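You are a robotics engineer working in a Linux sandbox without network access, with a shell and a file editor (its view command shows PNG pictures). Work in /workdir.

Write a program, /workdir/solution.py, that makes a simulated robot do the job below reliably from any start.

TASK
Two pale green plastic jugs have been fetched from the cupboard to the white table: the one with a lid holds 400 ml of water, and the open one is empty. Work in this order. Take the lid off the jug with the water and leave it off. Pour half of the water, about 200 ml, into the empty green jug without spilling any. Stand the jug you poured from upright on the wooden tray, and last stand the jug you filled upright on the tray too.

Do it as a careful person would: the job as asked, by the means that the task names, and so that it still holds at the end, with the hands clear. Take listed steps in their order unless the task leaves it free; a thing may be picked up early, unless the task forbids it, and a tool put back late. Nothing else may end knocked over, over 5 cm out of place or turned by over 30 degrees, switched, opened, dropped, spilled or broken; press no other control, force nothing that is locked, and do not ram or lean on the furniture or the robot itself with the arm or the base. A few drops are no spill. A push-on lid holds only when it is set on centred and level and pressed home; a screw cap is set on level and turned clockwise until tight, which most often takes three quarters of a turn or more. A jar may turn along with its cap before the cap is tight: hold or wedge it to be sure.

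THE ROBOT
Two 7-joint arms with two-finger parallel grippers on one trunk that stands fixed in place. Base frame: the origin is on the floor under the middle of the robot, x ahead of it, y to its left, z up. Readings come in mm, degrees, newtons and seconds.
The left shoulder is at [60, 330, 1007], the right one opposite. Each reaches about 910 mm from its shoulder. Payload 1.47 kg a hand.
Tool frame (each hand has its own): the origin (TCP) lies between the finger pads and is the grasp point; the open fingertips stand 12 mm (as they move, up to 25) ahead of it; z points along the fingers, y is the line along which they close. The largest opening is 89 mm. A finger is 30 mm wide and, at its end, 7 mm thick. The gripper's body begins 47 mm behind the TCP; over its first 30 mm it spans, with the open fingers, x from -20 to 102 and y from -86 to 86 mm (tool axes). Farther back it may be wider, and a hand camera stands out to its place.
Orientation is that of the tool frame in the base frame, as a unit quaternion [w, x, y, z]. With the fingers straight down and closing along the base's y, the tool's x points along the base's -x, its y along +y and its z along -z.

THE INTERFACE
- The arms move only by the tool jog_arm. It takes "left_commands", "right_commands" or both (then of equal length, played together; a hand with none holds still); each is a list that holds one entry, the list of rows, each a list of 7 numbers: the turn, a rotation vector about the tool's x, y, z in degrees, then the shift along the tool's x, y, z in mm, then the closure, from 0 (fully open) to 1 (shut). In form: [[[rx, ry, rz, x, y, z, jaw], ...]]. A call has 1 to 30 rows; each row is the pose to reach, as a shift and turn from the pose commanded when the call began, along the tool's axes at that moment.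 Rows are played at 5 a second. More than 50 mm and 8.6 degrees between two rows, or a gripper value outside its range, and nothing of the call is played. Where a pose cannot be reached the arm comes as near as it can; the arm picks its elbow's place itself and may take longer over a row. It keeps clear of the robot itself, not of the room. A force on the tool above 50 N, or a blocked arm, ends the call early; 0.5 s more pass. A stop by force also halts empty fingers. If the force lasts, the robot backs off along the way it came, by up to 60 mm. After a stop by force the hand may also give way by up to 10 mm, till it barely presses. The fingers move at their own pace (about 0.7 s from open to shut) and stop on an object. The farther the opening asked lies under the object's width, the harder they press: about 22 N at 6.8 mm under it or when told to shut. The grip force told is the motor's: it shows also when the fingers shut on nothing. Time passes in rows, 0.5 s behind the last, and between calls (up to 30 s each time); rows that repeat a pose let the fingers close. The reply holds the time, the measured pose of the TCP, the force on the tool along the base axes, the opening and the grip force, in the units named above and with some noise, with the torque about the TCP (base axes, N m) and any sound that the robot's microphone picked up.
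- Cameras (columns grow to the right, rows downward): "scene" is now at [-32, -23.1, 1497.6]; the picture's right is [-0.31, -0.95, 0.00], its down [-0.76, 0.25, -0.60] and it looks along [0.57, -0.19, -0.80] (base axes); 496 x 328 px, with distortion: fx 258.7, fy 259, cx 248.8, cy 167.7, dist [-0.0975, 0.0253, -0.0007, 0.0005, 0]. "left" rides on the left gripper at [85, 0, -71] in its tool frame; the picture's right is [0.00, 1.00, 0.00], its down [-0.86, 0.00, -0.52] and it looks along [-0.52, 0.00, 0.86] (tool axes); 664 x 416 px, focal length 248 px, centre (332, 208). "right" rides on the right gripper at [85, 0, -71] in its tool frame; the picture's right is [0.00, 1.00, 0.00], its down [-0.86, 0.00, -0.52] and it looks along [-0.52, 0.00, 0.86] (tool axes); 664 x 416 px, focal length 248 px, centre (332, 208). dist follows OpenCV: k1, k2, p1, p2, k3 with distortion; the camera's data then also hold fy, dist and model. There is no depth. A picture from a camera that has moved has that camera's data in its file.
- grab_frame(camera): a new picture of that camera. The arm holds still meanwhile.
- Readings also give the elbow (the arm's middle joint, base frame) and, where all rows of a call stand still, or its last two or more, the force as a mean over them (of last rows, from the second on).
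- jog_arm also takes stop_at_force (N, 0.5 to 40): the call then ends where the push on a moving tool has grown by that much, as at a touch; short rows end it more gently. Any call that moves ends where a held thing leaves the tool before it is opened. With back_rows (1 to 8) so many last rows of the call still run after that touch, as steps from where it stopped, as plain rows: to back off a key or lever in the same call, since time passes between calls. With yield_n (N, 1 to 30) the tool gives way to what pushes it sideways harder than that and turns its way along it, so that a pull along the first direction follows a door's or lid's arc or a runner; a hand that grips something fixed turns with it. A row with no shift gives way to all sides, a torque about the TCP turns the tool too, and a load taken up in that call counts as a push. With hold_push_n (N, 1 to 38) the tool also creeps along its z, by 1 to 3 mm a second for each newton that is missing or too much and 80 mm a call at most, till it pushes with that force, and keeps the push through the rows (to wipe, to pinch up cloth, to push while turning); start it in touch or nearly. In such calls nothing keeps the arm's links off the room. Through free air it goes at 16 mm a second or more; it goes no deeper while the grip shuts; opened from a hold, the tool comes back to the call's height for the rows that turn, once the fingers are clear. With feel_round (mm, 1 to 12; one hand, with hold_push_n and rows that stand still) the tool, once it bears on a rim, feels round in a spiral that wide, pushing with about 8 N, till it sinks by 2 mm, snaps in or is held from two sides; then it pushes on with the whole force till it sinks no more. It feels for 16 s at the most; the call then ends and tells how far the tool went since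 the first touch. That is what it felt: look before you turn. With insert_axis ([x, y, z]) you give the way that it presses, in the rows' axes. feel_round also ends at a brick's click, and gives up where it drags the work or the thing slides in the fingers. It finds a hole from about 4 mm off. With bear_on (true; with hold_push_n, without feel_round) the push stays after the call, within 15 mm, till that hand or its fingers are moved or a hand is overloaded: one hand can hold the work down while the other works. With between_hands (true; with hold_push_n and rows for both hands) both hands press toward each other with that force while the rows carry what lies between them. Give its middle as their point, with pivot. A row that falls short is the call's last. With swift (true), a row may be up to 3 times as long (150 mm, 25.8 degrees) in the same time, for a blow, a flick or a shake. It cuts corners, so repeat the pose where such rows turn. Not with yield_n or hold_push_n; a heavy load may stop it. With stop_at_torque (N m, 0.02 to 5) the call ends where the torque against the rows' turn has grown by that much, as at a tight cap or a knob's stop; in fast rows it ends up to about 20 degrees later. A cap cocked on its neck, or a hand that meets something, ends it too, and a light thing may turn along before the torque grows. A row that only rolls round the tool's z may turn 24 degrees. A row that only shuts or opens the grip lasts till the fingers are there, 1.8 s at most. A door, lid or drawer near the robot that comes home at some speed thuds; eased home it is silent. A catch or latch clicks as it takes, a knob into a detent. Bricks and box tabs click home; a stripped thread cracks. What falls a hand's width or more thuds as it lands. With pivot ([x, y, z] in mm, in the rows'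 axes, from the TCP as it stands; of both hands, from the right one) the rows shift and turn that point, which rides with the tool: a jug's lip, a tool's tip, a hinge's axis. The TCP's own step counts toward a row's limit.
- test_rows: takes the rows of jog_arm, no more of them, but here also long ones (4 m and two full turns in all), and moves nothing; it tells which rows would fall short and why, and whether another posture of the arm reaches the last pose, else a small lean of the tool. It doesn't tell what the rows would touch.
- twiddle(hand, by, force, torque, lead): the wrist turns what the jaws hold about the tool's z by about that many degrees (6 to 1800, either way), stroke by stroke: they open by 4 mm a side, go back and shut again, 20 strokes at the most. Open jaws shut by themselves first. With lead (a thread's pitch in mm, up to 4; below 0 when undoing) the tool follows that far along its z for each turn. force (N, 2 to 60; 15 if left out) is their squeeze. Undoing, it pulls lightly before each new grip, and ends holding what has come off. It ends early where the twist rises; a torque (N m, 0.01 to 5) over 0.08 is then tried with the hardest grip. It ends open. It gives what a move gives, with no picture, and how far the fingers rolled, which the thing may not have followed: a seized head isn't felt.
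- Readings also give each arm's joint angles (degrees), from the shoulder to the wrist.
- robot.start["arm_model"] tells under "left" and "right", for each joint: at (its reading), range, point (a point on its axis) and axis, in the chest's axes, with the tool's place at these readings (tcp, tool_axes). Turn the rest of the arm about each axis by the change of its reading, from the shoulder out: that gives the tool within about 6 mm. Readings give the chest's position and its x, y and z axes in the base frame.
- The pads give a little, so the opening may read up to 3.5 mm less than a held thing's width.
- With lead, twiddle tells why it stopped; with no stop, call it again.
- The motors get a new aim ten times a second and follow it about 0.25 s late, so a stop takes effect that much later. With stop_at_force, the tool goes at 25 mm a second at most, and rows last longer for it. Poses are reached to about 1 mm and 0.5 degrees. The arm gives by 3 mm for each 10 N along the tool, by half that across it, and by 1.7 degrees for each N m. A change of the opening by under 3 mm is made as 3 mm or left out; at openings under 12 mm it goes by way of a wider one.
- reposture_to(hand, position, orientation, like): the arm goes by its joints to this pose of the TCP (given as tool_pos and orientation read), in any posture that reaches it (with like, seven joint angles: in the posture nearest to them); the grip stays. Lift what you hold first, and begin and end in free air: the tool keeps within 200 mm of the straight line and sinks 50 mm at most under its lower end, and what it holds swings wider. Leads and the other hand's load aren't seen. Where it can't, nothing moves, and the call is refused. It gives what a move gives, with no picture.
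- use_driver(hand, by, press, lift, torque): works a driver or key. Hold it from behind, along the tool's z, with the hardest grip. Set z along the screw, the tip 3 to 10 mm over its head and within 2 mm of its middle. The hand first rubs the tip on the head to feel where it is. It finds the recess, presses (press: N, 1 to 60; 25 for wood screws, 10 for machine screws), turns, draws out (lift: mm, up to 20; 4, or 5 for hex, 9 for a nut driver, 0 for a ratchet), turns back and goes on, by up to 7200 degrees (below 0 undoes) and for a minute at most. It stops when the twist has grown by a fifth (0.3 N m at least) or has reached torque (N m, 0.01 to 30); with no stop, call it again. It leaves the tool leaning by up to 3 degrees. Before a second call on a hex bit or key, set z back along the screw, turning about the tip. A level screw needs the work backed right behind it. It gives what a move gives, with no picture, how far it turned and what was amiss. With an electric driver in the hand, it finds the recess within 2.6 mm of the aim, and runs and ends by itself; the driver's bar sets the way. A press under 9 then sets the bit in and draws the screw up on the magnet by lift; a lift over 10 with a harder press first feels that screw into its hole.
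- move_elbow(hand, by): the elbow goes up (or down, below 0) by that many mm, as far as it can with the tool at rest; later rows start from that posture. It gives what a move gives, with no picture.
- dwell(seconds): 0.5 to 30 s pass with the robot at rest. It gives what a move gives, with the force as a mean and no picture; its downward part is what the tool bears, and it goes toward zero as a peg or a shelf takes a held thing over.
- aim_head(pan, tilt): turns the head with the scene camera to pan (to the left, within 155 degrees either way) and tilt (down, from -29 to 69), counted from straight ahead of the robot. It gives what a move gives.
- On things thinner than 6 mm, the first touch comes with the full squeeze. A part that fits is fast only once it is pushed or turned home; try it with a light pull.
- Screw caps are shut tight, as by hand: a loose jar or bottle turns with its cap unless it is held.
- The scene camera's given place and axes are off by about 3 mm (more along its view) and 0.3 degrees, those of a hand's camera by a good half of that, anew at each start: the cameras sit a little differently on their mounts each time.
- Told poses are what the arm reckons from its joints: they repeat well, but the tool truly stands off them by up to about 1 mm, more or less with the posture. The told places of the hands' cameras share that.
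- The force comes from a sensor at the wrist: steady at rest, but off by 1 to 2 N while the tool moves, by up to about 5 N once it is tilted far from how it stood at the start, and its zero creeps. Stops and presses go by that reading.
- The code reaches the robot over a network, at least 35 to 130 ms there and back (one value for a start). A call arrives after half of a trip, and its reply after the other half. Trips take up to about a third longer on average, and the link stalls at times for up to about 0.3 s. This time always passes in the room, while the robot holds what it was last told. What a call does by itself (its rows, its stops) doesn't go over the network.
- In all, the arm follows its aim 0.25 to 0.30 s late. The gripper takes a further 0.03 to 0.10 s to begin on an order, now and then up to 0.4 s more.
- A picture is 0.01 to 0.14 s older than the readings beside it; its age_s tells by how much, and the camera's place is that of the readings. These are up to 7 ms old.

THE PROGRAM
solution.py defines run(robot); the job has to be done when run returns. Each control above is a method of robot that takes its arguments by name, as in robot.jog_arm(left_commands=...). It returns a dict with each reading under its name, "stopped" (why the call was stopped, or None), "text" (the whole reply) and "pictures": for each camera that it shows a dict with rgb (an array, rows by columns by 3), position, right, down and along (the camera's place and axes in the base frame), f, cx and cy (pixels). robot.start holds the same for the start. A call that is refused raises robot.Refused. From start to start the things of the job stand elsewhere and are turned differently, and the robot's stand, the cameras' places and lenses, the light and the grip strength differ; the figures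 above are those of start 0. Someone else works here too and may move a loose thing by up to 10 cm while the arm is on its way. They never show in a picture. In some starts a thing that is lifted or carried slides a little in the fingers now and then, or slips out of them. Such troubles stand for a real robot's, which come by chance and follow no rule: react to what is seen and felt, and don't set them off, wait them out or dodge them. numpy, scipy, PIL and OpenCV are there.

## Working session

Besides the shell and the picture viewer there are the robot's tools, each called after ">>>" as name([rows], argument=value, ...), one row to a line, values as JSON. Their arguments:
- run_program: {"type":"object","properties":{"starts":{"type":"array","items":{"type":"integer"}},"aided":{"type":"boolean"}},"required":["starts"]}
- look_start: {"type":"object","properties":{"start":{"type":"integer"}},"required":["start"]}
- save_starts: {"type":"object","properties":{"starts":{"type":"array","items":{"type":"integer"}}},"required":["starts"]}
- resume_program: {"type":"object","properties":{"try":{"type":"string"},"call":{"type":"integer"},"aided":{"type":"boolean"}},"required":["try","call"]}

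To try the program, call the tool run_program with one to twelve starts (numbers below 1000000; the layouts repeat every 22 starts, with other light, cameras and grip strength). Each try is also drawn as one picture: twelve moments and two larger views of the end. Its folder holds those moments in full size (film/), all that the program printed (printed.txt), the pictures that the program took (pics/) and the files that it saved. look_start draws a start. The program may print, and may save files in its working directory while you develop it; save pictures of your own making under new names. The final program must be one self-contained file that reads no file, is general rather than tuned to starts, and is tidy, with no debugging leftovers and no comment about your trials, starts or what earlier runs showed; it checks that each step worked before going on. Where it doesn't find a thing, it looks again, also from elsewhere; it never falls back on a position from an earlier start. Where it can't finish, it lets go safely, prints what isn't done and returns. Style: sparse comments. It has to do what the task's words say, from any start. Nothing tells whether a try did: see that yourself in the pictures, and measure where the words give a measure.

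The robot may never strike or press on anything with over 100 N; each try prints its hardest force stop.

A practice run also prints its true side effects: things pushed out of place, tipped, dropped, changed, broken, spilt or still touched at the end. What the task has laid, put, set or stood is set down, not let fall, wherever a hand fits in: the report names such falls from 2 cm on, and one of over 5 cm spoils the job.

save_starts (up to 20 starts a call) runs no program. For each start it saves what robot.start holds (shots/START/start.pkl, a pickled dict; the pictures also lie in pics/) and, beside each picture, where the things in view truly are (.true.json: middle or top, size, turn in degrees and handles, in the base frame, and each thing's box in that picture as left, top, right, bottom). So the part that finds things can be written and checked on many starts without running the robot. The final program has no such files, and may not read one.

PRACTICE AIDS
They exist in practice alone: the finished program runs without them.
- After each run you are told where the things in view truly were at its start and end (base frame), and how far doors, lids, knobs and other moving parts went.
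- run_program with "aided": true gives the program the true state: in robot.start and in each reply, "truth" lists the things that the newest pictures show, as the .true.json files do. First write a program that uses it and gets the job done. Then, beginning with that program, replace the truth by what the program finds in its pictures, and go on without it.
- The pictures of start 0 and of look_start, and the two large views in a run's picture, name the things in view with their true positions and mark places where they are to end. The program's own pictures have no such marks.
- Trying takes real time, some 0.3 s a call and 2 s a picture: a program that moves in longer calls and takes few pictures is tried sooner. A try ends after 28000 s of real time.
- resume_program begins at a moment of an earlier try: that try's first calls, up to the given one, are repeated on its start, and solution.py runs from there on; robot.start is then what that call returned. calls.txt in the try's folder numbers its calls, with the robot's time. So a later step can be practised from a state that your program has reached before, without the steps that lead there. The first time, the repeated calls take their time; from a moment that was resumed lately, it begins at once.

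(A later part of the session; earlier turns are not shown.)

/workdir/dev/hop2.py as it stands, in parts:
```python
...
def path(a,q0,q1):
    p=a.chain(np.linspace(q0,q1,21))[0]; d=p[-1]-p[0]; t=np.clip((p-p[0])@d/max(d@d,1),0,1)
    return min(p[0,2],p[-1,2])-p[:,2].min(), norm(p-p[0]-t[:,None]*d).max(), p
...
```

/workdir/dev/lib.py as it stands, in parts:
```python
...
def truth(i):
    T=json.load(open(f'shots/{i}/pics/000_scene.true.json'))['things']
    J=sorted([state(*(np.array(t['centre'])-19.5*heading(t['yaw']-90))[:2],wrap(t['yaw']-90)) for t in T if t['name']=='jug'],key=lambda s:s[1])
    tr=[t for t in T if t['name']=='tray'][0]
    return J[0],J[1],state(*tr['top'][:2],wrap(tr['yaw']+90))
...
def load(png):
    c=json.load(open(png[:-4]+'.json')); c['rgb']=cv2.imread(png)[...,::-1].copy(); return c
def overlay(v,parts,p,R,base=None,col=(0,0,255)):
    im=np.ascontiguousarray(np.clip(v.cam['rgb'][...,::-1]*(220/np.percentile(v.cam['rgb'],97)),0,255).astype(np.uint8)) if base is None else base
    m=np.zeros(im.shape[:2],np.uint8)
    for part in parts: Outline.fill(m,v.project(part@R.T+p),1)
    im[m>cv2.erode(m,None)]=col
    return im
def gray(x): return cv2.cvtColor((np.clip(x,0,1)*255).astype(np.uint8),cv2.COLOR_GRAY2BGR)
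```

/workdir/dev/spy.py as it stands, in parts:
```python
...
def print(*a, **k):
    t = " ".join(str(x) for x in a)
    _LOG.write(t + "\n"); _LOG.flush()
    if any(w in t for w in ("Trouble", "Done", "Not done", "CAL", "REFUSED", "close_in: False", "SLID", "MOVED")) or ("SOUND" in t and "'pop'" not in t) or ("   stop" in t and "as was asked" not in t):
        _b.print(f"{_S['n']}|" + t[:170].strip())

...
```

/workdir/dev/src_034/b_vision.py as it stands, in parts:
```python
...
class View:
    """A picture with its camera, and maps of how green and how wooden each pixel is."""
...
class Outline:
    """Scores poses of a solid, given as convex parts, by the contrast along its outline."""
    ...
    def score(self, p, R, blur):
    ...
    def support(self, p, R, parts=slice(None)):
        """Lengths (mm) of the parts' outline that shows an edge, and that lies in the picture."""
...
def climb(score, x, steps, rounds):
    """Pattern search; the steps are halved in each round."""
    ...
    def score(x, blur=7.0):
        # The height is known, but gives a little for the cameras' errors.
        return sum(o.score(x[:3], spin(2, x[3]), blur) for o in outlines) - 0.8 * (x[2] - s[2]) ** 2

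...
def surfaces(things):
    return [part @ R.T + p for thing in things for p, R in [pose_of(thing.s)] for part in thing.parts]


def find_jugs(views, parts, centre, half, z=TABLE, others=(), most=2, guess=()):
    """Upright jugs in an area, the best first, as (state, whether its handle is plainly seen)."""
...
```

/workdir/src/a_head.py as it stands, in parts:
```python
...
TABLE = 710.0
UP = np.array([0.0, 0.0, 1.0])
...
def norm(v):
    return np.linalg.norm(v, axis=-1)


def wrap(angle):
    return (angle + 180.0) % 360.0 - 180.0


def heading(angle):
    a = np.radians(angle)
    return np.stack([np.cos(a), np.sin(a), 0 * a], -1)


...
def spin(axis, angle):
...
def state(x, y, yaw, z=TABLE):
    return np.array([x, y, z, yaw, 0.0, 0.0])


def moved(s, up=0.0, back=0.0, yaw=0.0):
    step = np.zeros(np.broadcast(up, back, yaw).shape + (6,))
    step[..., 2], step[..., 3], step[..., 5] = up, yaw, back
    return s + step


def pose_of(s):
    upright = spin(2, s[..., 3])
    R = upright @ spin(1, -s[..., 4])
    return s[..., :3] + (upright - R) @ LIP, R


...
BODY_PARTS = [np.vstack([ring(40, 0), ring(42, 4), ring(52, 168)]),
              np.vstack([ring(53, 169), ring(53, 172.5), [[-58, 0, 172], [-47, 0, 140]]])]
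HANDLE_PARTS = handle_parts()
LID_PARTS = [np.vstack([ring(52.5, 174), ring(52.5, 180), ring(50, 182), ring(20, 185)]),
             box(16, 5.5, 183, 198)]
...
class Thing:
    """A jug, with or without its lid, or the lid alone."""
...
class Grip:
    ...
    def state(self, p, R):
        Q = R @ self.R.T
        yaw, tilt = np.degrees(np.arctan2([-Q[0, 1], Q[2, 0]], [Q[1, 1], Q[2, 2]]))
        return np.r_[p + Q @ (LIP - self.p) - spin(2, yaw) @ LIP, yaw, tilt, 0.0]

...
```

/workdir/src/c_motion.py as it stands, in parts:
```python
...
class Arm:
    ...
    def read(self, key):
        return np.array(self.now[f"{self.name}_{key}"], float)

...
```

View /workdir/dev/o.png

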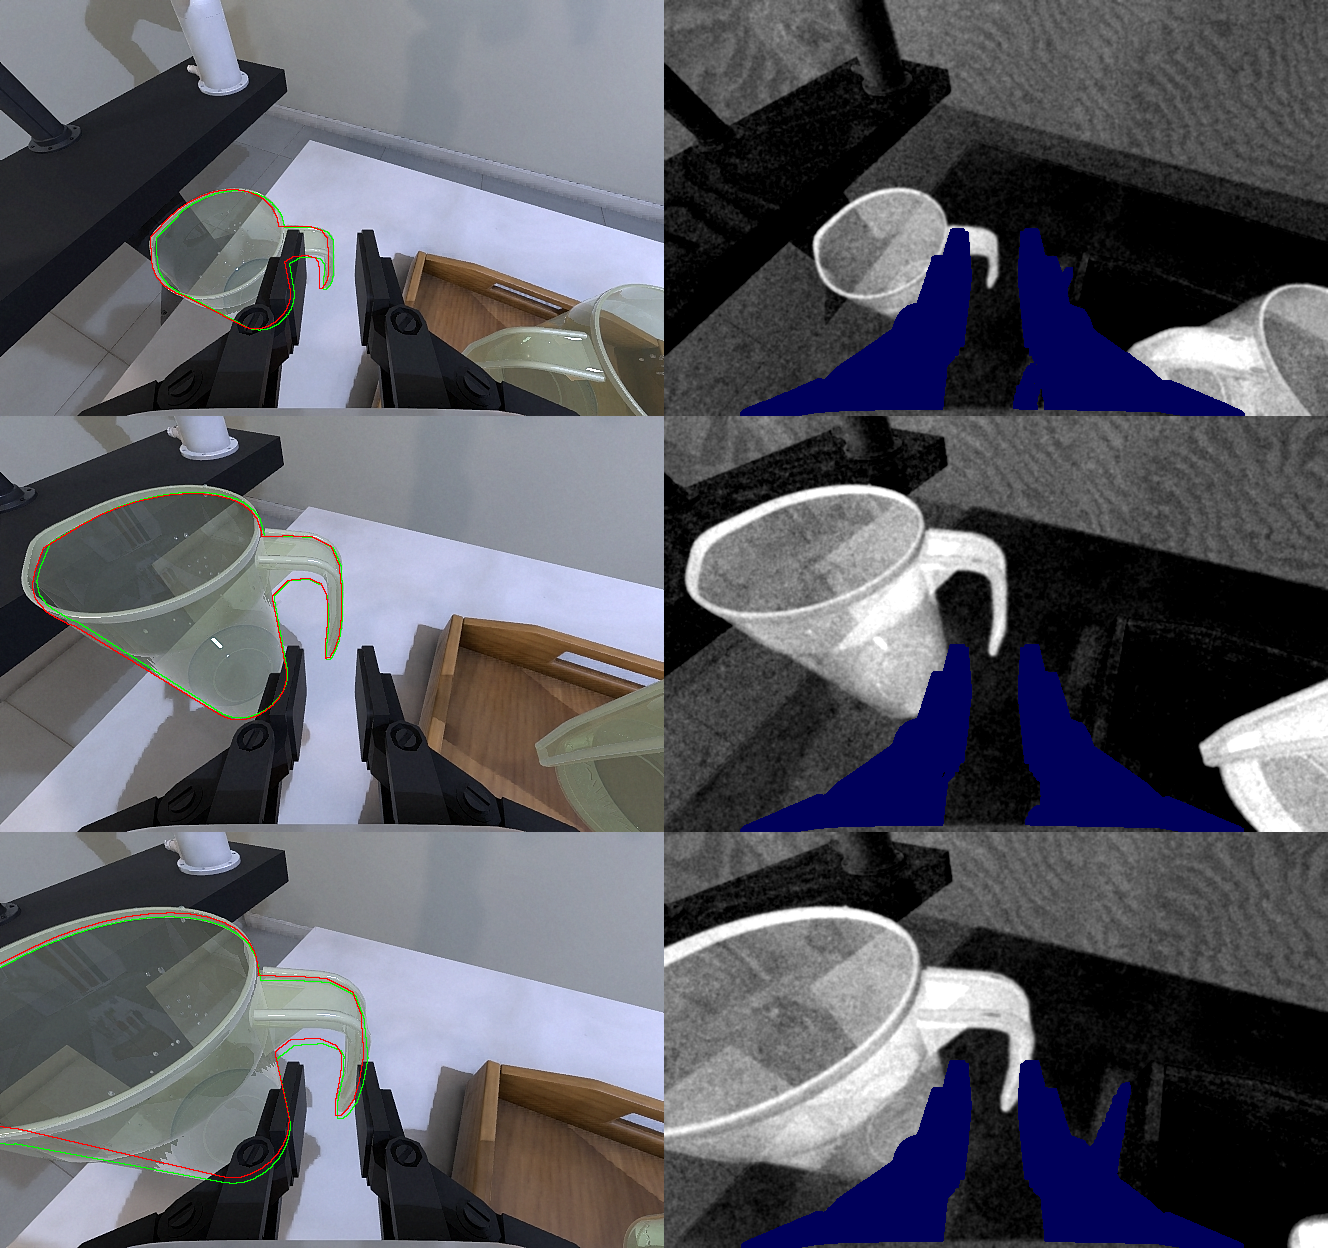

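```bash
cd /workdir; cat > dev/u2.py <<'E'
exec(open('dev/lib.py').read())
tr=state(*(np.array([472,-84,0])-19.5*heading(25))[:2],25)
parts=HANDLE_PARTS+BODY_PARTS
others=[Thing('f',state(784.5,-51.5,-169,719))]
rows=[]
for n,g in (('169_right',(450.5,-93)),('328_right',(441,-92.5)),('330_right',(437,-98.5))):
    v=View(load(f'runs/042_start105/pics/{n}.png'))
    f=find_jugs([v],parts,g,(140,140),TABLE,others,guess=[np.r_[g,710]])
    print(n,tr,f)
    o=Outline(v,v.plastic,parts,*pose_of(tr),85.0,surfaces(others))
    for dz in (-4,-2,0,2,4,6,8):
        out=[]
        for blur in (7.0,2.5):
            best=None
            for s0 in ([454,-92,25],[445,-92,25],[439,-93,110]):
                x,val=climb(lambda x:o.score(np.r_[x[:2],710+dz],spin(2,x[2]),blur),s0,[2,2,2],3)
                out.append(f"{x} {val:.0f}")
        print(dz,' | '.join(out))
    im=overlay(v,parts,*pose_of(tr),col=(0,255,0))
    if f: overlay(v,parts,*pose_of(f[0][0]),base=im)
    rows.append(cv2.resize(im[:,:440],None,fx=1,fy=1))
cv2.imwrite('dev/o.png',np.hstack(rows))
E
python3 dev/u2.py; cat runs/042_start105/pics/169_right.json; sed -n 1,60p runs/042_start105/log.txt | cut -c1-170
```

```text
169_right [454.3 -92.2 710.   25.    0.    0. ] [(array([439.5, -92.5, 710. , 109.5,   0. ,   0. ]), np.False_)]
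-4 [456.5 -93.5  35. ] 96 | [452. -86.  29.] 85 | [429.  -91.  104.5] 105 | [456.5 -94.   34.5] 71 | [456.5 -94.   34.5] 71 | [430.  -92.  109.5] 77
-2 [452. -87.  28.] 93 | [435.  -92.   27.5] 103 | [435. -92. 106.] 108 | [456.5 -94.   33. ] 71 | [436.  -92.   27.5] 75 | [435. -93. 113.] 77
0 [451. -86.  25.] 119 | [440.  -92.   26.5] 110 | [440. -93. 111.] 109 | [451. -86.  25.] 86 | [440.  -92.5  26.5] 81 | [439.5 -93.  111.5] 78
2 [451.5 -89.5  25. ] 140 | [453.5 -94.   29. ] 144 | [445. -93. 108.] 113 | [454.  -93.5  28.5] 96 | [447. -93.  27.] 91 | [445. -93. 108.] 82
4 [453.5 -94.   26.5] 193 | [453.5 -94.   26.5] 193 | [450. -93. 104.] 115 | [453.5 -94.   26.5] 144 | [453.5 -94.   26.5] 144 | [451.  -93.5 109. ] 89
6 [455.  -94.5  26. ] 212 | [455.  -94.5  26. ] 212 | [455.  -94.5 118.5] 122 | [455.  -94.5  26. ] 168 | [455.  -94.5  26. ] 168 | [441. -93. 109.] 36
8 [456.  -95.   25.5] 179 | [456.  -95.   25.5] 179 | [460. -95. 114.] 109 | [456. -95.  26.] 109 | [455.5 -94.5  21.5] 109 | [441. -93. 109.] 34
328_right [454.3 -92.2 710.   25.    0.    0. ] [(array([437. , -98.5, 710. , 114. ,   0. ,   0. ]), np.False_)]
-4 [455. -88.  31.] 73 | [450.5 -81.   25. ] 83 | [427. -89.  97.] 61 | [458.  -92.   34.5] 58 | [458.  -92.   34.5] 58 | [428.5 -87.  111. ] 47
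-2 [452.  -84.5  26.5] 88 | [450.5 -82.5  24.5] 92 | [430. -99. 107.] 65 | [457.  -92.   32.5] 56 | [451.5 -83.   25. ] 64 | [434.5 -87.  101.5] 54
0 [450.  -83.5  23. ] 113 | [450.  -83.5  23. ] 113 | [437. -98.  98.] 70 | [451. -84.  24.] 81 | [451. -84.  24.] 81 | [439.  -92.5 111. ] 47
2 [450.5 -87.5  24.5] 132 | [450.5 -87.5  24.5] 132 | [442. -97. 100.] 73 | [452. -88.  25.] 95 | [449. -88.  24.] 94 | [443.5 -96.5 111. ] 53
4 [453.5 -91.5  26.5] 157 | [453.5 -91.5  26.5] 157 | [450.5 -94.  106. ] 78 | [453.  -91.5  26. ] 123 | [453.  -91.5  26. ] 123 | [450.5 -94.  106. ] 65
6 [456.  -94.   28.5] 164 | [455.5 -94.   27.5] 164 | [455.5 -93.5 132. ] 86 | [456. -94.  29.] 132 | [456. -94.  29.] 132 | [456. -94. 113.] 65
8 [456. -95.  28.] 138 | [455.5 -94.5  25.5] 138 | [462.5 -91.5 113.5] 68 | [455.5 -95.   25. ] 87 | [455.5 -95.   25. ] 87 | [443.5 -97.  113. ] 20
330_right [454.3 -92.2 710.   25.    0.    0. ] [(array([439. , -96.5, 710. , 107.5,   0. ,   0. ]), np.False_)]
-4 [458.5 -91.5  36. ] 85 | [455.5 -87.   31. ] 73 | [427.  -97.  102.5] 66 | [458.  -91.5  35. ] 62 | [458.  -91.5  35. ] 62 | [429.  -95.  118.5] 50
-2 [457.5 -92.   34.5] 85 | [451.  -81.5  24. ] 92 | [431.5 -97.  103. ] 76 | [457.5 -92.   33.5] 60 | [444.5 -82.   23. ] 64 | [433.  -97.5 110. ] 59
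0 [448. -84.  23.] 113 | [448. -84.  23.] 113 | [438.5 -96.  104.5] 80 | [451.5 -85.   25. ] 81 | [442.  -85.   22.5] 78 | [439. -93. 107.] 58
2 [450.5 -87.5  24.5] 136 | [450.5 -87.5  24.5] 136 | [443.5 -95.5  98. ] 84 | [452.  -87.   24.5] 99 | [452.  -87.   24.5] 99 | [444. -95. 110.] 62
4 [453.  -92.   26.5] 164 | [453.  -92.   26.5] 164 | [450.5 -93.5 101. ] 85 | [453.  -91.5  26. ] 130 | [453.  -91.5  26. ] 130 | [450.5 -94.  101. ] 70
6 [455.5 -94.   28. ] 176 | [455.  -94.   27.5] 176 | [456.5 -93.   85.5] 97 | [455.5 -94.5  28.5] 143 | [455.5 -94.5  27.5] 142 | [456.  -94.   81.5] 83
8 [455. -95.  26.] 144 | [455. -95.  26.] 144 | [461.5 -93.   85.5] 90 | [454.5 -94.5  24.5] 90 | [459. -99.  30.] 108 | [443. -96. 109.] 24
{"position": [582.7, -158.2, 960.7], "right": [0.9125, 0.4093, -0.003], "down": [0.3264, -0.7322, -0.5978], "along": [-0.2469, 0.5445, -0.8017], "f": 248.5, "cx": 332.0, "cy": 208.0, "age_s": 0.024}   lid_colour 0.08
   lid_colour 0.20
[8 16s] survey: (array([ 454., -289.,   81.]), '', array([456., -88.,  26.]), '', array([ 770. , -153.5,    0. ]), '', 1378)
[11 16s] locate: full jug True 3v [ 452. -290.   80.] 
[11 16s] locate_tray: True [ 770.  -151.5    0. ] 
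[11 16s] locate: empty jug True 3v [454. -89.  24.] 
[11 16s] plan_taking: full jug turning False None turn None
[11 16s] plan_taking: full jug turning True l+1 e1.00 c0.86 ['in'] yaw -157 turn r+0 e1.00 c0.12 ['in', 'turn', 'out'] yaw 80
[15 33s] locate: empty jug True 2v [454. -92.  24.] 
[15 33s] locate: full jug True 2v [ 453.5 -293.    80. ] 
[17 36s] locate: full jug True 1v [ 454.  -293.5   81. ] 
[19 40s] close_in: True r+0 e1.00 c0.12 ['in', 'turn', 'out'] yaw 80 gap 25.9 27.8 F [0.5 0.6 0.2]
[31 64s] locate: empty jug False 2v [454. -92.  24.] 
[31 64s] locate: full jug True 2v [ 448.5 -296.5 -158. ] 
[33 68s] locate: full jug True 1v [ 449.5 -297.5 -155. ] 
   water_in full jug 400 from 292
[35 70s] locate: full jug True 1v [ 449.5 -296.5 -155. ] 
[37 74s] close_in: True l+1 e1.00 c0.86 ['in'] yaw -157 gap 8.8 28.4 F [2.8 2.2 1.4]
   repost 42 right [-122.5   24.9  135.6  124.5  -17.8   74.6   -4.2] off [ 5.5  2.5 -4.  -0.3 -2.8  1.1  2.3]
[44 84s] locate: empty jug True 2v [454. -89.  25.] 
[44 84s] locate: full jug True 2v [ 448.5 -290.  -154. ] 
   tab -4.0
[46 87s] locate: full jug True 1v [ 449.  -289.5 -155.5] 
   tab -2.0
[48 91s] close_in: True r+0 e1.00 c0.66 ['in', 'pull', 'to stand', 'down', 'out'] yaw -155 gap 10.3 27.9 F [-0.4  1.   0.4]
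[49 92s] downward: right -0.32 z 710.0
   SOUND 50 {'heard': 'pop'}
[52 102s] downward: right 0.01 z 760.0
   stop 59 jog_arm stopped in row 12 (right hand): the force on the tool changed by as much as was asked; the commanded pose now lies on the row's line, as far along as  
   stop 60 jog_arm stopped in row 4 (right hand): the force on the tool changed by as much as was asked; the commanded pose now lies on the row's line, as far along as t 
[62 127s] set_down: 
   lid_colour 0.06
   lid_colour 0.06
   lid at [ 590.3 -431.5  710. ] expected [ 590.3 -431.5]
[71 143s] watch: right [ 591.2 -351.7  994.1]
[73 143s] locate: empty jug True 2v [452.5 -89.5  23. ] 
[81 159s] locate: empty jug True 3v [453.  -90.5  24.5] 
[81 159s] check_grip: SLID [ 93.  -11.6 131.5] fit [ 0.  -0.5 15. ] [0. 5. 0.] sup 0.92 [361.2  31.4 773.8 126.1   0.    0. ] 
[82 168s] tip: 54.0 poured 0 of 400 lag 1.9 q [-32.8  72.3  82.5  91.9   7.1  99.1 -44.7]
[85 168s] locate: empty jug True 3v [453.  -90.   24.5] 
[85 168s] check_grip: SLID [ 93.  -11.6 131.5] fit [ 0.  -1.  -0.5] [0.  0.5 0. ] sup 0.83 [408.6 -29.6 748.7 126.1  54.    0. ] 
[86 171s] tip: 54.0 poured 0 of 400 lag 1.9 q [-32.8  72.3  82.5  91.9   7.1  99.1 -44.7]
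[87 174s] tip: 61.6 poured 0 of 400 lag 1.9 q [-27.5  71.7  80.3  85.4   9.7 102.5 -37.4]
[89 181s] tip: 69.1 poured 0 of 400 lag 1.9 q [-23.   72.4  78.9  79.6  11.9 105.1 -29.4]
[91 192s] tip: 54.0 poured 0 of 400 lag 1.9 q [-32.7  72.4  82.5  91.6   6.9  99.6 -44.4]
[94 192s] locate: empty jug True 3v [452.5 -89.   24. ] 
   water_in empty jug 99 from 519
[95 196s] tip: 54.0 poured 114 of 400 lag 2.6 q [-32.8  72.3  82.6  91.9   7.   99.5 -44.4]
[98 196s] locate: empty jug True 3v [453. -90.  24.] 
[98 196s] check_grip: SLID [ 93.  -11.6 131.5] fit [ 0.  -0.5 -1. ] [0. 0. 0.] sup 0.83 [408.1 -28.1 748.7 126.1  54.    0. ] 
[99 200s] tip: 54.0 poured 114 of 400 lag 2.6 q [-32.7  72.4  82.5  91.6   7.   99.6 -44.4]
[100 204s] tip: 66.5 poured 114 of 400 lag 2.6 q [-24.6  71.8  79.   81.6  11.5 104.4 -32.6]
[101 210s] tip: 72.9 poured 114 of 400 lag 2.6 q [-20.1  72.2  77.1  75.9  13.7 107.  -26.3]
[103 221s] tip: 54.0 poured 114 of 400 lag 2.6 q [-32.5  72.7  82.8  91.5   6.6  99.6 -44.2]
[106 221s] locate: empty jug True 3v [452.5 -89.5  24. ] 
   water_in empty jug 191 from 519
[107 230s] tip: 0.0 poured 195 of 400 lag 2.8 q [-65.8  88.2  86.7 126.5 -16.4  82.5 -91.6]
Poured about 195 ml of 400 ml.
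[108 233s] watch: right [ 674.  -447.5  914.4]
[110 233s] locate_tray: True [ 769.  -152.5    0. ] 
```

View /workdir/dev/o.png

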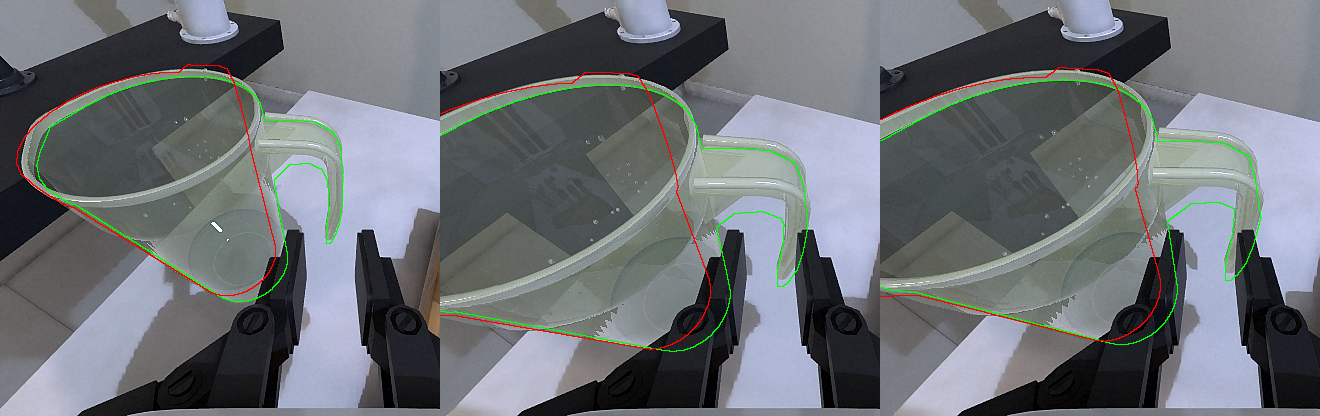

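```bash
cd /workdir; cat > dev/u3.py <<'E'
import re
exec(open('dev/lib.py').read())
def cases(folders):
    out=[]
    for f in folders:
        if not os.path.exists(f+'/log.txt'): continue
        grabs=[int(l.split()[0]) for l in open(f+'/calls.txt') if 'grab_frame' in l]
        pics=[p for p in sorted(glob.glob(f+'/pics/*.png')) if not os.path.basename(p).startswith('000')]
        if len(pics)!=len(grabs): print('mismatch',f,len(pics),len(grabs)); continue
        pic=dict(zip(grabs,pics)); lid=True; last={}
        for l in open(f+'/log.txt'):
            if "'pop'" in l: lid=False
            m=re.match(r'\[(\d+) \d+s\] locate: (\w+) jug (\w+) (\d)v \[(.*?)\]',l)
            if not m: continue
            n,name,ok,k=int(m[1]),m[2],m[3]=='True',int(m[4]); s=np.array(m[5].split(),float)
            oth=last.get('full' if name=='empty' else 'empty')
            if n-k+1 in pic and n in pic:
                out.append(dict(pics=[pic[i] for i in range(n-k+1,n+1) if i in pic],name=name,ok=ok,s=s,lid=lid and name=='full',oth=oth,before=last.get(name),n=n))
            last[name]=s
    return out
if __name__=='__main__':
    C=cases(sorted(glob.glob('runs/04[02]_*')))
    print(len(C),sum(len(c['pics'])==1 for c in C))
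    pickle.dump(C,open('dev/cases.pkl','wb'))
E
python3 dev/u3.py
cat > dev/u4.py <<'E'
exec(open('dev/lib.py').read())
if len(sys.argv)>2: exec(open(sys.argv[2]).read())
C=[c for c in pickle.load(open('dev/cases.pkl','rb')) if len(c['pics'])==1 and not ('start105' in c['pics'][0] and c['n']>140)]
rng=np.random.default_rng(0); K=float(sys.argv[1]); bad=0; N=0; t0=0; E=[]
for c in C:
  for rep in range(2):
    p=load(c['pics'][0]); ax=np.array([p['right'],p['down'],p['along']])
    e=K*(rng.normal(0,1,3)*[1.5,1.5,3.0])@ax
    p['position']=np.array(p['position'])+e
    v=View(p); parts=HANDLE_PARTS+BODY_PARTS+LID_PARTS*c['lid']
    g=np.r_[c['s'][:2]+rng.normal(0,3,2),710]
    others=[Thing('o',state(*c['oth']))]
    t=time.process_time(); f=find_jugs([v],parts,g[:2],(140,140),TABLE,others,guess=[g]); t0+=time.process_time()-t
    N+=1
    if f:
        s=f[0][0]; h=lambda s,y: s[:2]+93*heading(y)[:2]
        d=h(s,s[3])-h(c['s'],c['s'][2]); dy=wrap(s[3]-c['s'][2]); u=heading(c['s'][2])[:2]
        d2=d-e[:2]
        E.append([d@u,np.cross(u,d),dy])
    if not f or not f[0][1] or norm(d2)>7 or abs(dy)>8:
        bad+=1; print(c['pics'][0][5:],c['name'],'e',e,f and (d,d2,round(dy),f[0][1]))
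print('bad',bad,'of',N,'time',t0/N,'err pct',np.percentile(np.abs(E),[50,90,99],axis=0).T)
E
python3 -W ignore dev/u4.py 1.3
```

```text
445 98
040_start99/pics/168_right.png empty e [ 2.4  0.9 -6. ] []
040_start99/pics/168_right.png empty e [ 2.  -1.4 -7.8] []
042_start101/pics/169_right.png empty e [-2.5 -2.6  4.5] []
042_start103/pics/023_right.png full e [ 1.2 -0.7 -5.5] (array([-9. , -9.1]), array([-10.2,  -8.4]), -2, np.False_)
042_start104/pics/151_right.png empty e [ 0.6 -1.7  4.1] []
042_start105/pics/041_left.png full e [ 2.1  1.8 -5.3] (array([-2.7, 15.7]), array([-4.9, 13.9]), -9, np.True_)
042_start106/pics/023_right.png full e [-2.  -0.3  0.2] (array([-4.1, -1.1]), array([-2.2, -0.8]), -1, np.False_)
042_start106/pics/025_right.png full e [-0.4 -2.   5.4] (array([5.9, 6. ]), array([6.2, 8. ]), 0, np.True_)
042_start106/pics/025_right.png full e [-1.3  1.3 -5. ] (array([-8.2, -3.5]), array([-6.8, -4.8]), 0, np.False_)
042_start106/pics/028_right.png full e [ 0.1  0.9 -3. ] (array([-9.2, -2.5]), array([-9.3, -3.4]), -3, np.False_)
042_start106/pics/172_right.png empty e [0.9 2.4 5.6] []
042_start107/pics/175_right.png empty e [ 1.4  1.9 -8.1] []
042_start108/pics/029_left.png full e [ 1.8 -1.9 -4.3] []
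042_start109/pics/166_right.png empty e [-2.1 -4.9  5.5] []
042_start109/pics/168_right.png empty e [-3.3  2.2 -3.9] []
042_start110/pics/100_right.png full e [-0.8  1.3  5.5] (array([3.7, 6.8]), array([4.5, 5.4]), 4, np.True_)
042_start110/pics/191_left.png empty e [-6.8 -2.   7.3] (array([11. , -2.9]), array([17.8, -0.9]), -12, np.True_)
bad 17 of 160 time 0.4985638707062505 err pct [[1.7 4.3 7.6]
 [1.6 4.6 9.3]
 [0.5 2.  6.5]]
```

```bash
cd /workdir; cat > dev/va.py <<'E'
def fit_standing(views, name, parts, s, yaws, others=()):
    outlines = [Outline(v, getattr(v, name), parts, *pose_of(s), 85.0 if len(yaws) > 1 else 45.0, others) for v in views]
    ray = min((view.eye - s[:3] - 0.8 * outlines[0].points[:, 2].max() * UP for view in views), key=norm)
    ray = ray / max(ray[2], 0.4 * norm(ray))
    def pose(x):
        return np.r_[x[:2], s[2]] + x[2] * ray, spin(2, x[3])
    def score(x, blur=7.0):
        return sum(o.score(*pose(x), blur) for o in outlines) - 0.8 * x[2] ** 2
    x = np.r_[s[:2], 0, s[3]]
    for steps in ([8, 8, 4, 0], [4, 4, 4, 4]):
        x[3] = max(yaws, key=lambda yaw: score(np.r_[x[:3], yaw]))
        x = climb(score, x, steps, 2)[0]
    x, value = climb(lambda x: score(x, 2.5), x, [2, 2, 1, 2], 3)
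    return state(*pose(x)[0][:2], wrap(x[3]), s[2]), value, outlines, pose(x)
E
cat > dev/vb.py <<'E'
def fit_standing(views, name, parts, s, yaws, others=()):
    outlines = [Outline(v, getattr(v, name), parts, *pose_of(s), 85.0 if len(yaws) > 1 else 45.0, others) for v in views]
    def score(x, blur=7.0):
        return sum(o.score(x[:3], spin(2, x[3]), blur) for o in outlines) - 0.8 * (x[2] - s[2]) ** 2
    def fit(x):
        for steps in ([8, 8, 0, 0], [4, 4, 0, 4]):
            x[3] = max(yaws, key=lambda yaw: score(np.r_[x[:3], yaw]))
            x = climb(score, x, steps, 2)[0]
        return climb(lambda x: score(x, 2.5), x, [2, 2, 1, 2], 3)
    x, value = max((fit(moved(s, up=up)[:4]) for up in (0.0, -5.0, 5.0)), key=lambda f: f[1])
    return state(x[0], x[1], wrap(x[3]), s[2]), value, outlines, (x[:3], spin(2, x[3]))
E
(python3 -W ignore dev/u4.py 1.3 dev/va.py > /tmp/a.txt &  python3 -W ignore dev/u4.py 1.3 dev/vb.py > /tmp/b.txt; wait); cat /tmp/a.txt /tmp/b.txt
```

```text
040_start99/pics/168_right.png empty e [ 2.  -1.4 -7.8] []
042_start101/pics/169_right.png empty e [-2.5 -2.6  4.5] []
042_start103/pics/023_right.png full e [ 1.2 -0.7 -5.5] (array([-4.1, -4.2]), array([-5.3, -3.5]), -1, np.False_)
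042_start104/pics/153_right.png empty e [-0.8 -3.   3. ] []
042_start106/pics/025_right.png full e [-0.4 -2.   5.4] (array([5. , 5.5]), array([5.4, 7.5]), 0, np.True_)
042_start106/pics/025_right.png full e [-1.3  1.3 -5. ] (array([-9.7, -3.6]), array([-8.3, -4.9]), -2, np.False_)
042_start106/pics/028_right.png full e [ 0.1  0.9 -3. ] (array([-7.1, -0.9]), array([-7.2, -1.8]), -2, np.False_)
042_start107/pics/175_right.png empty e [ 1.4  1.9 -8.1] []
042_start109/pics/046_left.png full e [ 0.8 -2.  -2.7] (array([-5.7,  0.9]), array([-6.5,  2.9]), 4, np.True_)
042_start110/pics/191_left.png empty e [-6.8 -2.   7.3] (array([ 9.7, -3. ]), array([16.5, -1. ]), -10, np.True_)
bad 10 of 160 time 0.49223596532499975 err pct [[1.4 4.1 7. ]
 [1.7 4.1 6.6]
 [0.5 1.5 3.7]]
042_start103/pics/023_right.png full e [ 1.2 -0.7 -5.5] (array([-9. , -9.1]), array([-10.2,  -8.4]), -2, np.False_)
042_start106/pics/025_right.png full e [-0.4 -2.   5.4] (array([5.9, 6. ]), array([6.2, 8. ]), 0, np.True_)
042_start106/pics/025_right.png full e [-1.3  1.3 -5. ] (array([-8.2, -3.5]), array([-6.8, -4.8]), 0, np.False_)
042_start106/pics/028_right.png full e [ 0.1  0.9 -3. ] (array([-9.2, -2.5]), array([-9.3, -3.4]), -3, np.False_)
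042_start110/pics/100_right.png full e [-0.8  1.3  5.5] (array([4.2, 7.4]), array([5. , 6.1]), 4, np.True_)
042_start110/pics/191_left.png empty e [-6.8 -2.   7.3] (array([11. , -2.9]), array([17.8, -0.9]), -12, np.True_)
042_start111/pics/110_right.png full e [ 5.8 -2.2  7. ] (array([-0.2,  2.4]), array([-6. ,  4.5]), -4, np.True_)
bad 7 of 160 time 1.1771997003749992 err pct [[1.6 4.  7.5]
 [1.6 4.6 7.4]
 [0.5 2.  4.2]]
```

```bash
cd /workdir; cat >> dev/u3.py <<'E'
    C=cases(sorted(glob.glob('runs/03[0-9]_*')+glob.glob('runs/04[02]_*')))
    keep=[]
    for c in C:
        i=int(re.search(r'start(\d+)',c['pics'][0])[1])%22
        T=truth(i)[:2]; t=min(T,key=lambda t:norm(t[:2]-c['s'][:2]))
        special='042_start105' in c['pics'][0] and 140<c['n']<305 and c['name']=='empty'
        if special or (norm(t[:2]-c['s'][:2])<9 and abs(wrap(t[3]-c['s'][2]))<7):
            c['t']=t; keep.append(c)
    print(len(keep),sum(len(c['pics'])==1 for c in keep))
    pickle.dump(keep,open('dev/cases2.pkl','wb'))
E
python3 dev/u3.py; ls runs | tail -60 | tr '\n' ' '
```

```text
445 98
1233 212
030_start49 030_start50 030_start51 030_start52 030_start57 030_start65 031_start66 032_start67 032_start68 032_start69 032_start70 032_start71 032_start72 032_start73 032_start74 032_start75 032_start76 032_start77 032_start78 033_start79 034_start80 034_start81 034_start82 034_start83 034_start84 034_start85 034_start86 034_start87 035_start87 036_start82 036_start84 036_start85 036_start88 036_start89 036_start90 036_start91 036_start92 036_start93 036_start94 037_start95 038_start95 039_start96 039_start97 039_start98 040_start99 041_start97 041_start98 041_start99 042_start100 042_start101 042_start102 042_start103 042_start104 042_start105 042_start106 042_start107 042_start108 042_start109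 042_start110 042_start111 
```

```bash
cd /workdir; cat > dev/u5.py <<'E'
exec(open('dev/lib.py').read())
if len(sys.argv)>3: exec(open(sys.argv[3]).read())
K=float(sys.argv[1]); multi=sys.argv[2]=='m'
C=[c for c in pickle.load(open('dev/cases2.pkl','rb')) if (len(c['pics'])>1)==multi]
if multi: C=C[::5]
rng=np.random.default_rng(0); bad=0; N=0; t0=0; E=[]
for c in C:
    V=[]
    for f in c['pics']:
        p=load(f); ax=np.array([p['right'],p['down'],p['along']])
        e=K*(rng.normal(0,1,3)*[1.3,1.3,2.6])@ax*(1.7 if 'scene' in f else 1)
        p['position']=np.array(p['position'])+e; V.append(View(p))
    parts=HANDLE_PARTS+BODY_PARTS+LID_PARTS*c['lid']; T=c['t']
    g=np.r_[T[:2]+rng.normal(0,3,2),710]
    others=[Thing('o',state(*c['oth']))] if c['oth'] is not None else []
    t=time.process_time(); f=find_jugs(V,parts,g[:2],(140,140),TABLE,others,guess=[g]); t0+=time.process_time()-t
    N+=1
    if f:
        s=f[0][0]; h=lambda s: s[:2]+93*heading(s[3])[:2]
        d=h(s)-h(T); dy=wrap(s[3]-T[3]); u=heading(T[3])[:2]; d=np.array([d@u,np.cross(u,d)])
        if f[0][1]: E.append([*d,dy,norm(s[:2]-T[:2])])
    if not f or (not f[0][1] and not multi) or (f[0][1] and (abs(d[0])>7 or abs(d[1])>10 or abs(dy)>8)):
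        bad+=1; print(c['pics'][0][5:],c['name'],'e',e,f and (d,round(dy),bool(f[0][1])))
print(sys.argv[1:],'bad',bad,'of',N,'sure',len(E),'time',round(t0/N,2),'err pct',np.percentile(np.abs(E),[50,90,99],axis=0).T.round(1).tolist())
E
cat > dev/vc.py <<'E'
MODE=os.environ.get('MODE','')
def fit_standing(views, name, parts, s, yaws, others=()):
    outlines = [Outline(v, getattr(v, name), parts, *pose_of(s), 85.0 if len(yaws) > 1 else 45.0, others) for v in views]
    near = min(views, key=lambda view: norm(view.eye - s[:3]))
    ray = near.axes[:, 2]
    ray = ray / max(-ray[2], 0.5)
    def pose(x):
        return np.r_[x[:2], s[2]] + x[2] * ray, spin(2, x[3])
    def score(x, blur=7.0):
        return sum(o.score(*pose(x), blur) for o in outlines) - 0.8 * x[2] ** 2
    def fit(x):
        for steps in ([8, 8, 0, 0], [4, 4, 2, 4]):
            x[3] = max(yaws, key=lambda yaw: score(np.r_[x[:3], yaw]))
            x = climb(score, x, steps, 2)[0]
        return climb(lambda x: score(x, 2.5), x, [2, 2, 1, 2], 3)
    x, value = max((fit(np.r_[s[:2], d, s[3]]) for d in (0.0, -5.0, 5.0)), key=lambda f: f[1])
    xy = {'along': x[:2], 'z': pose(x)[0][:2], 'half': (x[:2] + pose(x)[0][:2]) / 2}[MODE]
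    return state(*xy, wrap(x[3]), s[2]), value, outlines, pose(x)
E
r() { python3 -W ignore dev/u5.py "$@"; }
(r 0 s > /tmp/a.txt; r 1 s >> /tmp/a.txt; MODE=z r 1 s dev/vc.py >> /tmp/a.txt) & (MODE=along r 0 s dev/vc.py > /tmp/b.txt; MODE=along r 1 s dev/vc.py >> /tmp/b.txt) & wait; cat /tmp/a.txt; echo; cat /tmp/b.txt
```

```text
Still running in the background as job /tmp/bash_jobs.1000/eec543c8f376 (pid 8733).
```

```bash
cat /tmp/a.txt; echo; cat /tmp/b.txt
```

```text
032_start70/pics/025_right.png full e [0. 0. 0.] []
032_start74/pics/041_right.png full e [0. 0. 0.] (array([2.5, 0.9]), -1, False)
032_start76/pics/159_right.png empty e [0. 0. 0.] []
042_start101/pics/022_right.png full e [0. 0. 0.] (array([-181. ,   38.2]), 156, True)
042_start105/pics/183_right.png empty e [0. 0. 0.] (array([-96.8,  98.4]), 84, False)
042_start105/pics/211_right.png empty e [0. 0. 0.] []
042_start105/pics/254_right.png empty e [0. 0. 0.] []
042_start105/pics/268_right.png empty e [0. 0. 0.] []
042_start105/pics/312_right.png empty e [0. 0. 0.] []
042_start105/pics/328_right.png empty e [0. 0. 0.] []
042_start105/pics/330_right.png empty e [0. 0. 0.] (array([-99.1,  95.3]), 84, False)
042_start106/pics/023_right.png full e [0. 0. 0.] (array([ 7.7, -2. ]), -1, False)
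042_start106/pics/025_right.png full e [0. 0. 0.] (array([ 8.1, -2.2]), -1, False)
042_start106/pics/028_right.png full e [0. 0. 0.] (array([ 7.4, -2.3]), -1, False)
042_start110/pics/193_left.png empty e [0. 0. 0.] []
['0', 's'] bad 15 of 212 sure 198 time 0.57 err pct [[1.1, 2.5, 4.1], [2.0, 3.8, 5.7], [1.5, 2.5, 3.5], [1.9, 3.5, 6.4]]
030_start43/pics/162_right.png empty e [ 0.1 -3.8  4.8] []
030_start51/pics/161_left.png empty e [1.2 1.4 1.7] (array([ -1. , -11.3]), -7, True)
030_start57/pics/023_right.png full e [-0.5  1.8 -2. ] (array([3.8, 1. ]), 2, False)
030_start65/pics/023_right.png full e [ 0.  -0.3 -3.3] (array([-45.7, -86.5]), -66, False)
032_start68/pics/039_left.png full e [-0.9 -2.9 -5.9] (array([-9.7, 55.7]), 33, False)
032_start70/pics/025_right.png full e [ 1.  -0.1  1.7] []
032_start73/pics/173_left.png empty e [1.9 0.9 2. ] []
032_start76/pics/159_right.png empty e [ 0.1 -0.3  3.5] []
032_start78/pics/184_left.png empty e [-0.6  0.8  1.2] []
033_start79/pics/033_right.png full e [-2.   1.5 -2.7] (array([6.8, 3.8]), 3, False)
036_start88/pics/023_right.png full e [ 2.4  0.6 -2.7] (array([ 7. , -0.9]), -1, False)
036_start89/pics/259_left.png empty e [1.  1.6 0.8] (array([-9.6,  5.5]), 2, False)
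036_start91/pics/248_left.png empty e [-0.6  4.7  4.9] []
042_start100/pics/173_left.png empty e [ 1.7 -3.8  4.6] []
042_start101/pics/022_right.png full e [ 2.1  0.4 -0.8] (array([-184.6,   31.4]), 162, False)
042_start105/pics/183_right.png empty e [-0.4 -0.2  0.7] (array([-99.4,  99.3]), 84, False)
042_start105/pics/197_right.png empty e [-0.4 -0.4  0.7] []
042_start105/pics/240_right.png empty e [ 0.1 -1.9  2.6] []
042_start105/pics/298_right.png empty e [0.5 1.2 2.2] []
042_start105/pics/326_right.png empty e [-0.5 -0.8  3.3] []
042_start105/pics/328_right.png empty e [-0.4  0.8  1.3] []
042_start105/pics/330_right.png empty e [-1.2  2.2 -0.3] (array([-94.5,  97.3]), 82, False)
042_start106/pics/025_right.png full e [-1.  -0.3 -1.4] (array([ 9.9, -3.4]), -1, False)
042_start106/pics/028_right.png full e [ 0.3 -1.2 -0.7] (array([ 8.5, -1.1]), -1, False)
042_start106/pics/170_right.png empty e [-1.9  0.6  3.7] (array([-125.3,  -85.1]), -104, False)
042_start107/pics/177_right.png empty e [-2.1  0.5  4.7] []
['1', 's'] bad 26 of 212 sure 187 time 0.58 err pct [[1.4, 3.1, 5.8], [1.9, 4.9, 6.7], [1.5, 3.0, 3.6], [2.5, 4.5, 6.8]]
030_start43/pics/162_right.png empty e [ 0.1 -3.8  4.8] []
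030_start65/pics/023_right.png full e [ 0.  -0.3 -3.3] (array([5. , 1.8]), 2, False)
032_start70/pics/025_right.png full e [ 1.  -0.1  1.7] []
036_start88/pics/023_right.png full e [ 2.4  0.6 -2.7] (array([4.4, 0.3]), -1, False)
036_start91/pics/248_left.png empty e [-0.6  4.7  4.9] []
042_start100/pics/173_left.png empty e [ 1.7 -3.8  4.6] []
042_start106/pics/025_right.png full e [-1.  -0.3 -1.4] (array([ 8.4, -2.4]), 0, False)
['1', 's', 'dev/vc.py'] bad 7 of 212 sure 205 time 1.43 err pct [[1.3, 3.3, 5.7], [2.0, 4.6, 6.9], [1.5, 2.5, 3.0], [2.5, 4.4, 6.5]]

032_start70/pics/025_right.png full e [0. 0. 0.] []
032_start74/pics/041_right.png full e [0. 0. 0.] (array([1.6, 0.8]), -1, False)
['0', 's', 'dev/vc.py'] bad 2 of 212 sure 210 time 1.52 err pct [[1.0, 2.5, 4.4], [2.3, 4.6, 6.3], [1.5, 2.5, 3.5], [1.9, 3.5, 6.7]]
030_start43/pics/162_right.png empty e [ 0.1 -3.8  4.8] []
030_start65/pics/023_right.png full e [ 0.  -0.3 -3.3] (array([6.2, 1.8]), 2, False)
032_start70/pics/025_right.png full e [ 1.  -0.1  1.7] []
036_start88/pics/023_right.png full e [ 2.4  0.6 -2.7] (array([5.1, 0.3]), -1, False)
036_start91/pics/248_left.png empty e [-0.6  4.7  4.9] []
042_start100/pics/173_left.png empty e [ 1.7 -3.8  4.6] []
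042_start106/pics/025_right.png full e [-1.  -0.3 -1.4] (array([ 9.3, -2.4]), 0, False)
['1', 's', 'dev/vc.py'] bad 7 of 212 sure 205 time 1.35 err pct [[1.4, 3.3, 5.3], [2.5, 5.6, 7.7], [1.5, 2.5, 3.0], [2.5, 5.2, 6.5]]
```

```bash
cd /workdir; cat > dev/u6.py <<'E'
exec(open('dev/lib.py').read()); os.environ['MODE']='z'; exec(open('dev/vc.py').read())
C=pickle.load(open('dev/cases2.pkl','rb'))
L=[('032_start70/pics/025',[0,0,0]),('030_start43/pics/162',[.1,-3.8,4.8]),('030_start65/pics/023',[0,-.3,-3.3]),('036_start91/pics/248',[-.6,4.7,4.9]),('042_start100/pics/173',[1.7,-3.8,4.6]),('042_start106/pics/025',[-1,-.3,-1.4]),('032_start74/pics/041',[0,0,0]),('042_start101/pics/022',[0,0,0])]
ims=[]
for n,e in L:
    c=[c for c in C if len(c['pics'])==1 and n in c['pics'][0]][0]
    p=load(c['pics'][0]); p['position']=np.array(p['position'])+e; v=View(p)
    parts=HANDLE_PARTS+BODY_PARTS+LID_PARTS*c['lid']; T=c['t']; others=[Thing('o',state(*c['oth']))]
    out=[]
    for yaws in (np.arange(0,360,10),T[3:4]):
        s,val,O,pose=fit_standing([v],'plastic',parts,T,yaws,surfaces(others))
        b,h=(O[0].support(*pose,part) for part in (slice(8,None),slice(8)))
        out.append(f"{(s-T)[[0,1,3]]} dz {pose[0][2]-710:.1f} val {val:.0f} body {b} {b[0]/(b[1]+60):.2f} handle {h} {h[0]/(h[1]+30):.2f}")
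    print(n,*out,sep='\n   ')
    im=overlay(v,parts,*pose); g=gray(v.plastic); g[v.clear<.5]=(90,0,0)
    ims.append(cv2.resize(np.hstack([im,g]),None,fx=0.6,fy=0.6,interpolation=cv2.INTER_AREA))
cv2.imwrite('dev/o.png',np.vstack([np.hstack(ims[i:i+2]) for i in range(0,8,2)]))
E
python3 dev/u6.py
```

```text
032_start70/pics/025
   [-4.  7. -5.] dz 0.0 val 19 body [156.2 236.2] 0.53 handle [76.9 80.8] 0.69
   [-1.6 -1.5  0. ] dz -0.2 val 25 body [164.6 164.6] 0.73 handle [80. 80.] 0.73
030_start43/pics/162
   [ 1.1 -2.9  1. ] dz 6.0 val 51 body [268.4 399.7] 0.58 handle [215.2 254.9] 0.76
   [ 1.1 -2.9  1. ] dz 6.0 val 52 body [268.3 398. ] 0.59 handle [214.1 255.1] 0.75
030_start65/pics/023
   [-2.4 -1.5 -1. ] dz -3.0 val 48 body [326.2 327.7] 0.84 handle [83.1 83.8] 0.73
   [-3.9 -3.6 -2. ] dz -1.8 val 48 body [316.2 320. ] 0.83 handle [35.4 88.5] 0.30
036_start91/pics/248
   [0.3 0.7 2. ] dz 5.0 val 69 body [205.4 450. ] 0.40 handle [259. 259.] 0.90
   [ 1.4  6.5 -0.5] dz 8.2 val 69 body [379.5 431.3] 0.77 handle [270.3 270.3] 0.90
042_start100/pics/173
   [ 2.1 -5.3 -1.5] dz 7.2 val 90 body [400.1 406. ] 0.86 handle [263.9 263.9] 0.90
   [ 1.6 -5.5 -1.5] dz 7.5 val 91 body [402.7 408.8] 0.86 handle [263.7 263.7] 0.90
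042_start106/pics/025
   [-5.  -6.1 -1. ] dz -1.8 val 47 body [326.2 326.2] 0.84 handle [33.8 85.4] 0.29
   [-4.9 -5.  -0.5] dz -2.0 val 47 body [326.9 329.2] 0.84 handle [47.7 83.8] 0.42
032_start74/pics/041
   [-1.9  2.6 -1. ] dz -1.0 val 86 body [443.8 443.8] 0.88 handle [24.6 24.6] 0.45
   [-1.9  2.7 -1. ] dz -1.2 val 86 body [443.1 443.1] 0.88 handle [24.6 24.6] 0.45
042_start101/pics/022
   [1.8 1.7 0. ] dz 0.5 val 69 body [346.9 418.5] 0.73 handle [85.4 85.4] 0.74
   [1.9 1.9 0. ] dz 0.2 val 69 body [346.9 417.7] 0.73 handle [83.1 83.1] 0.73
```

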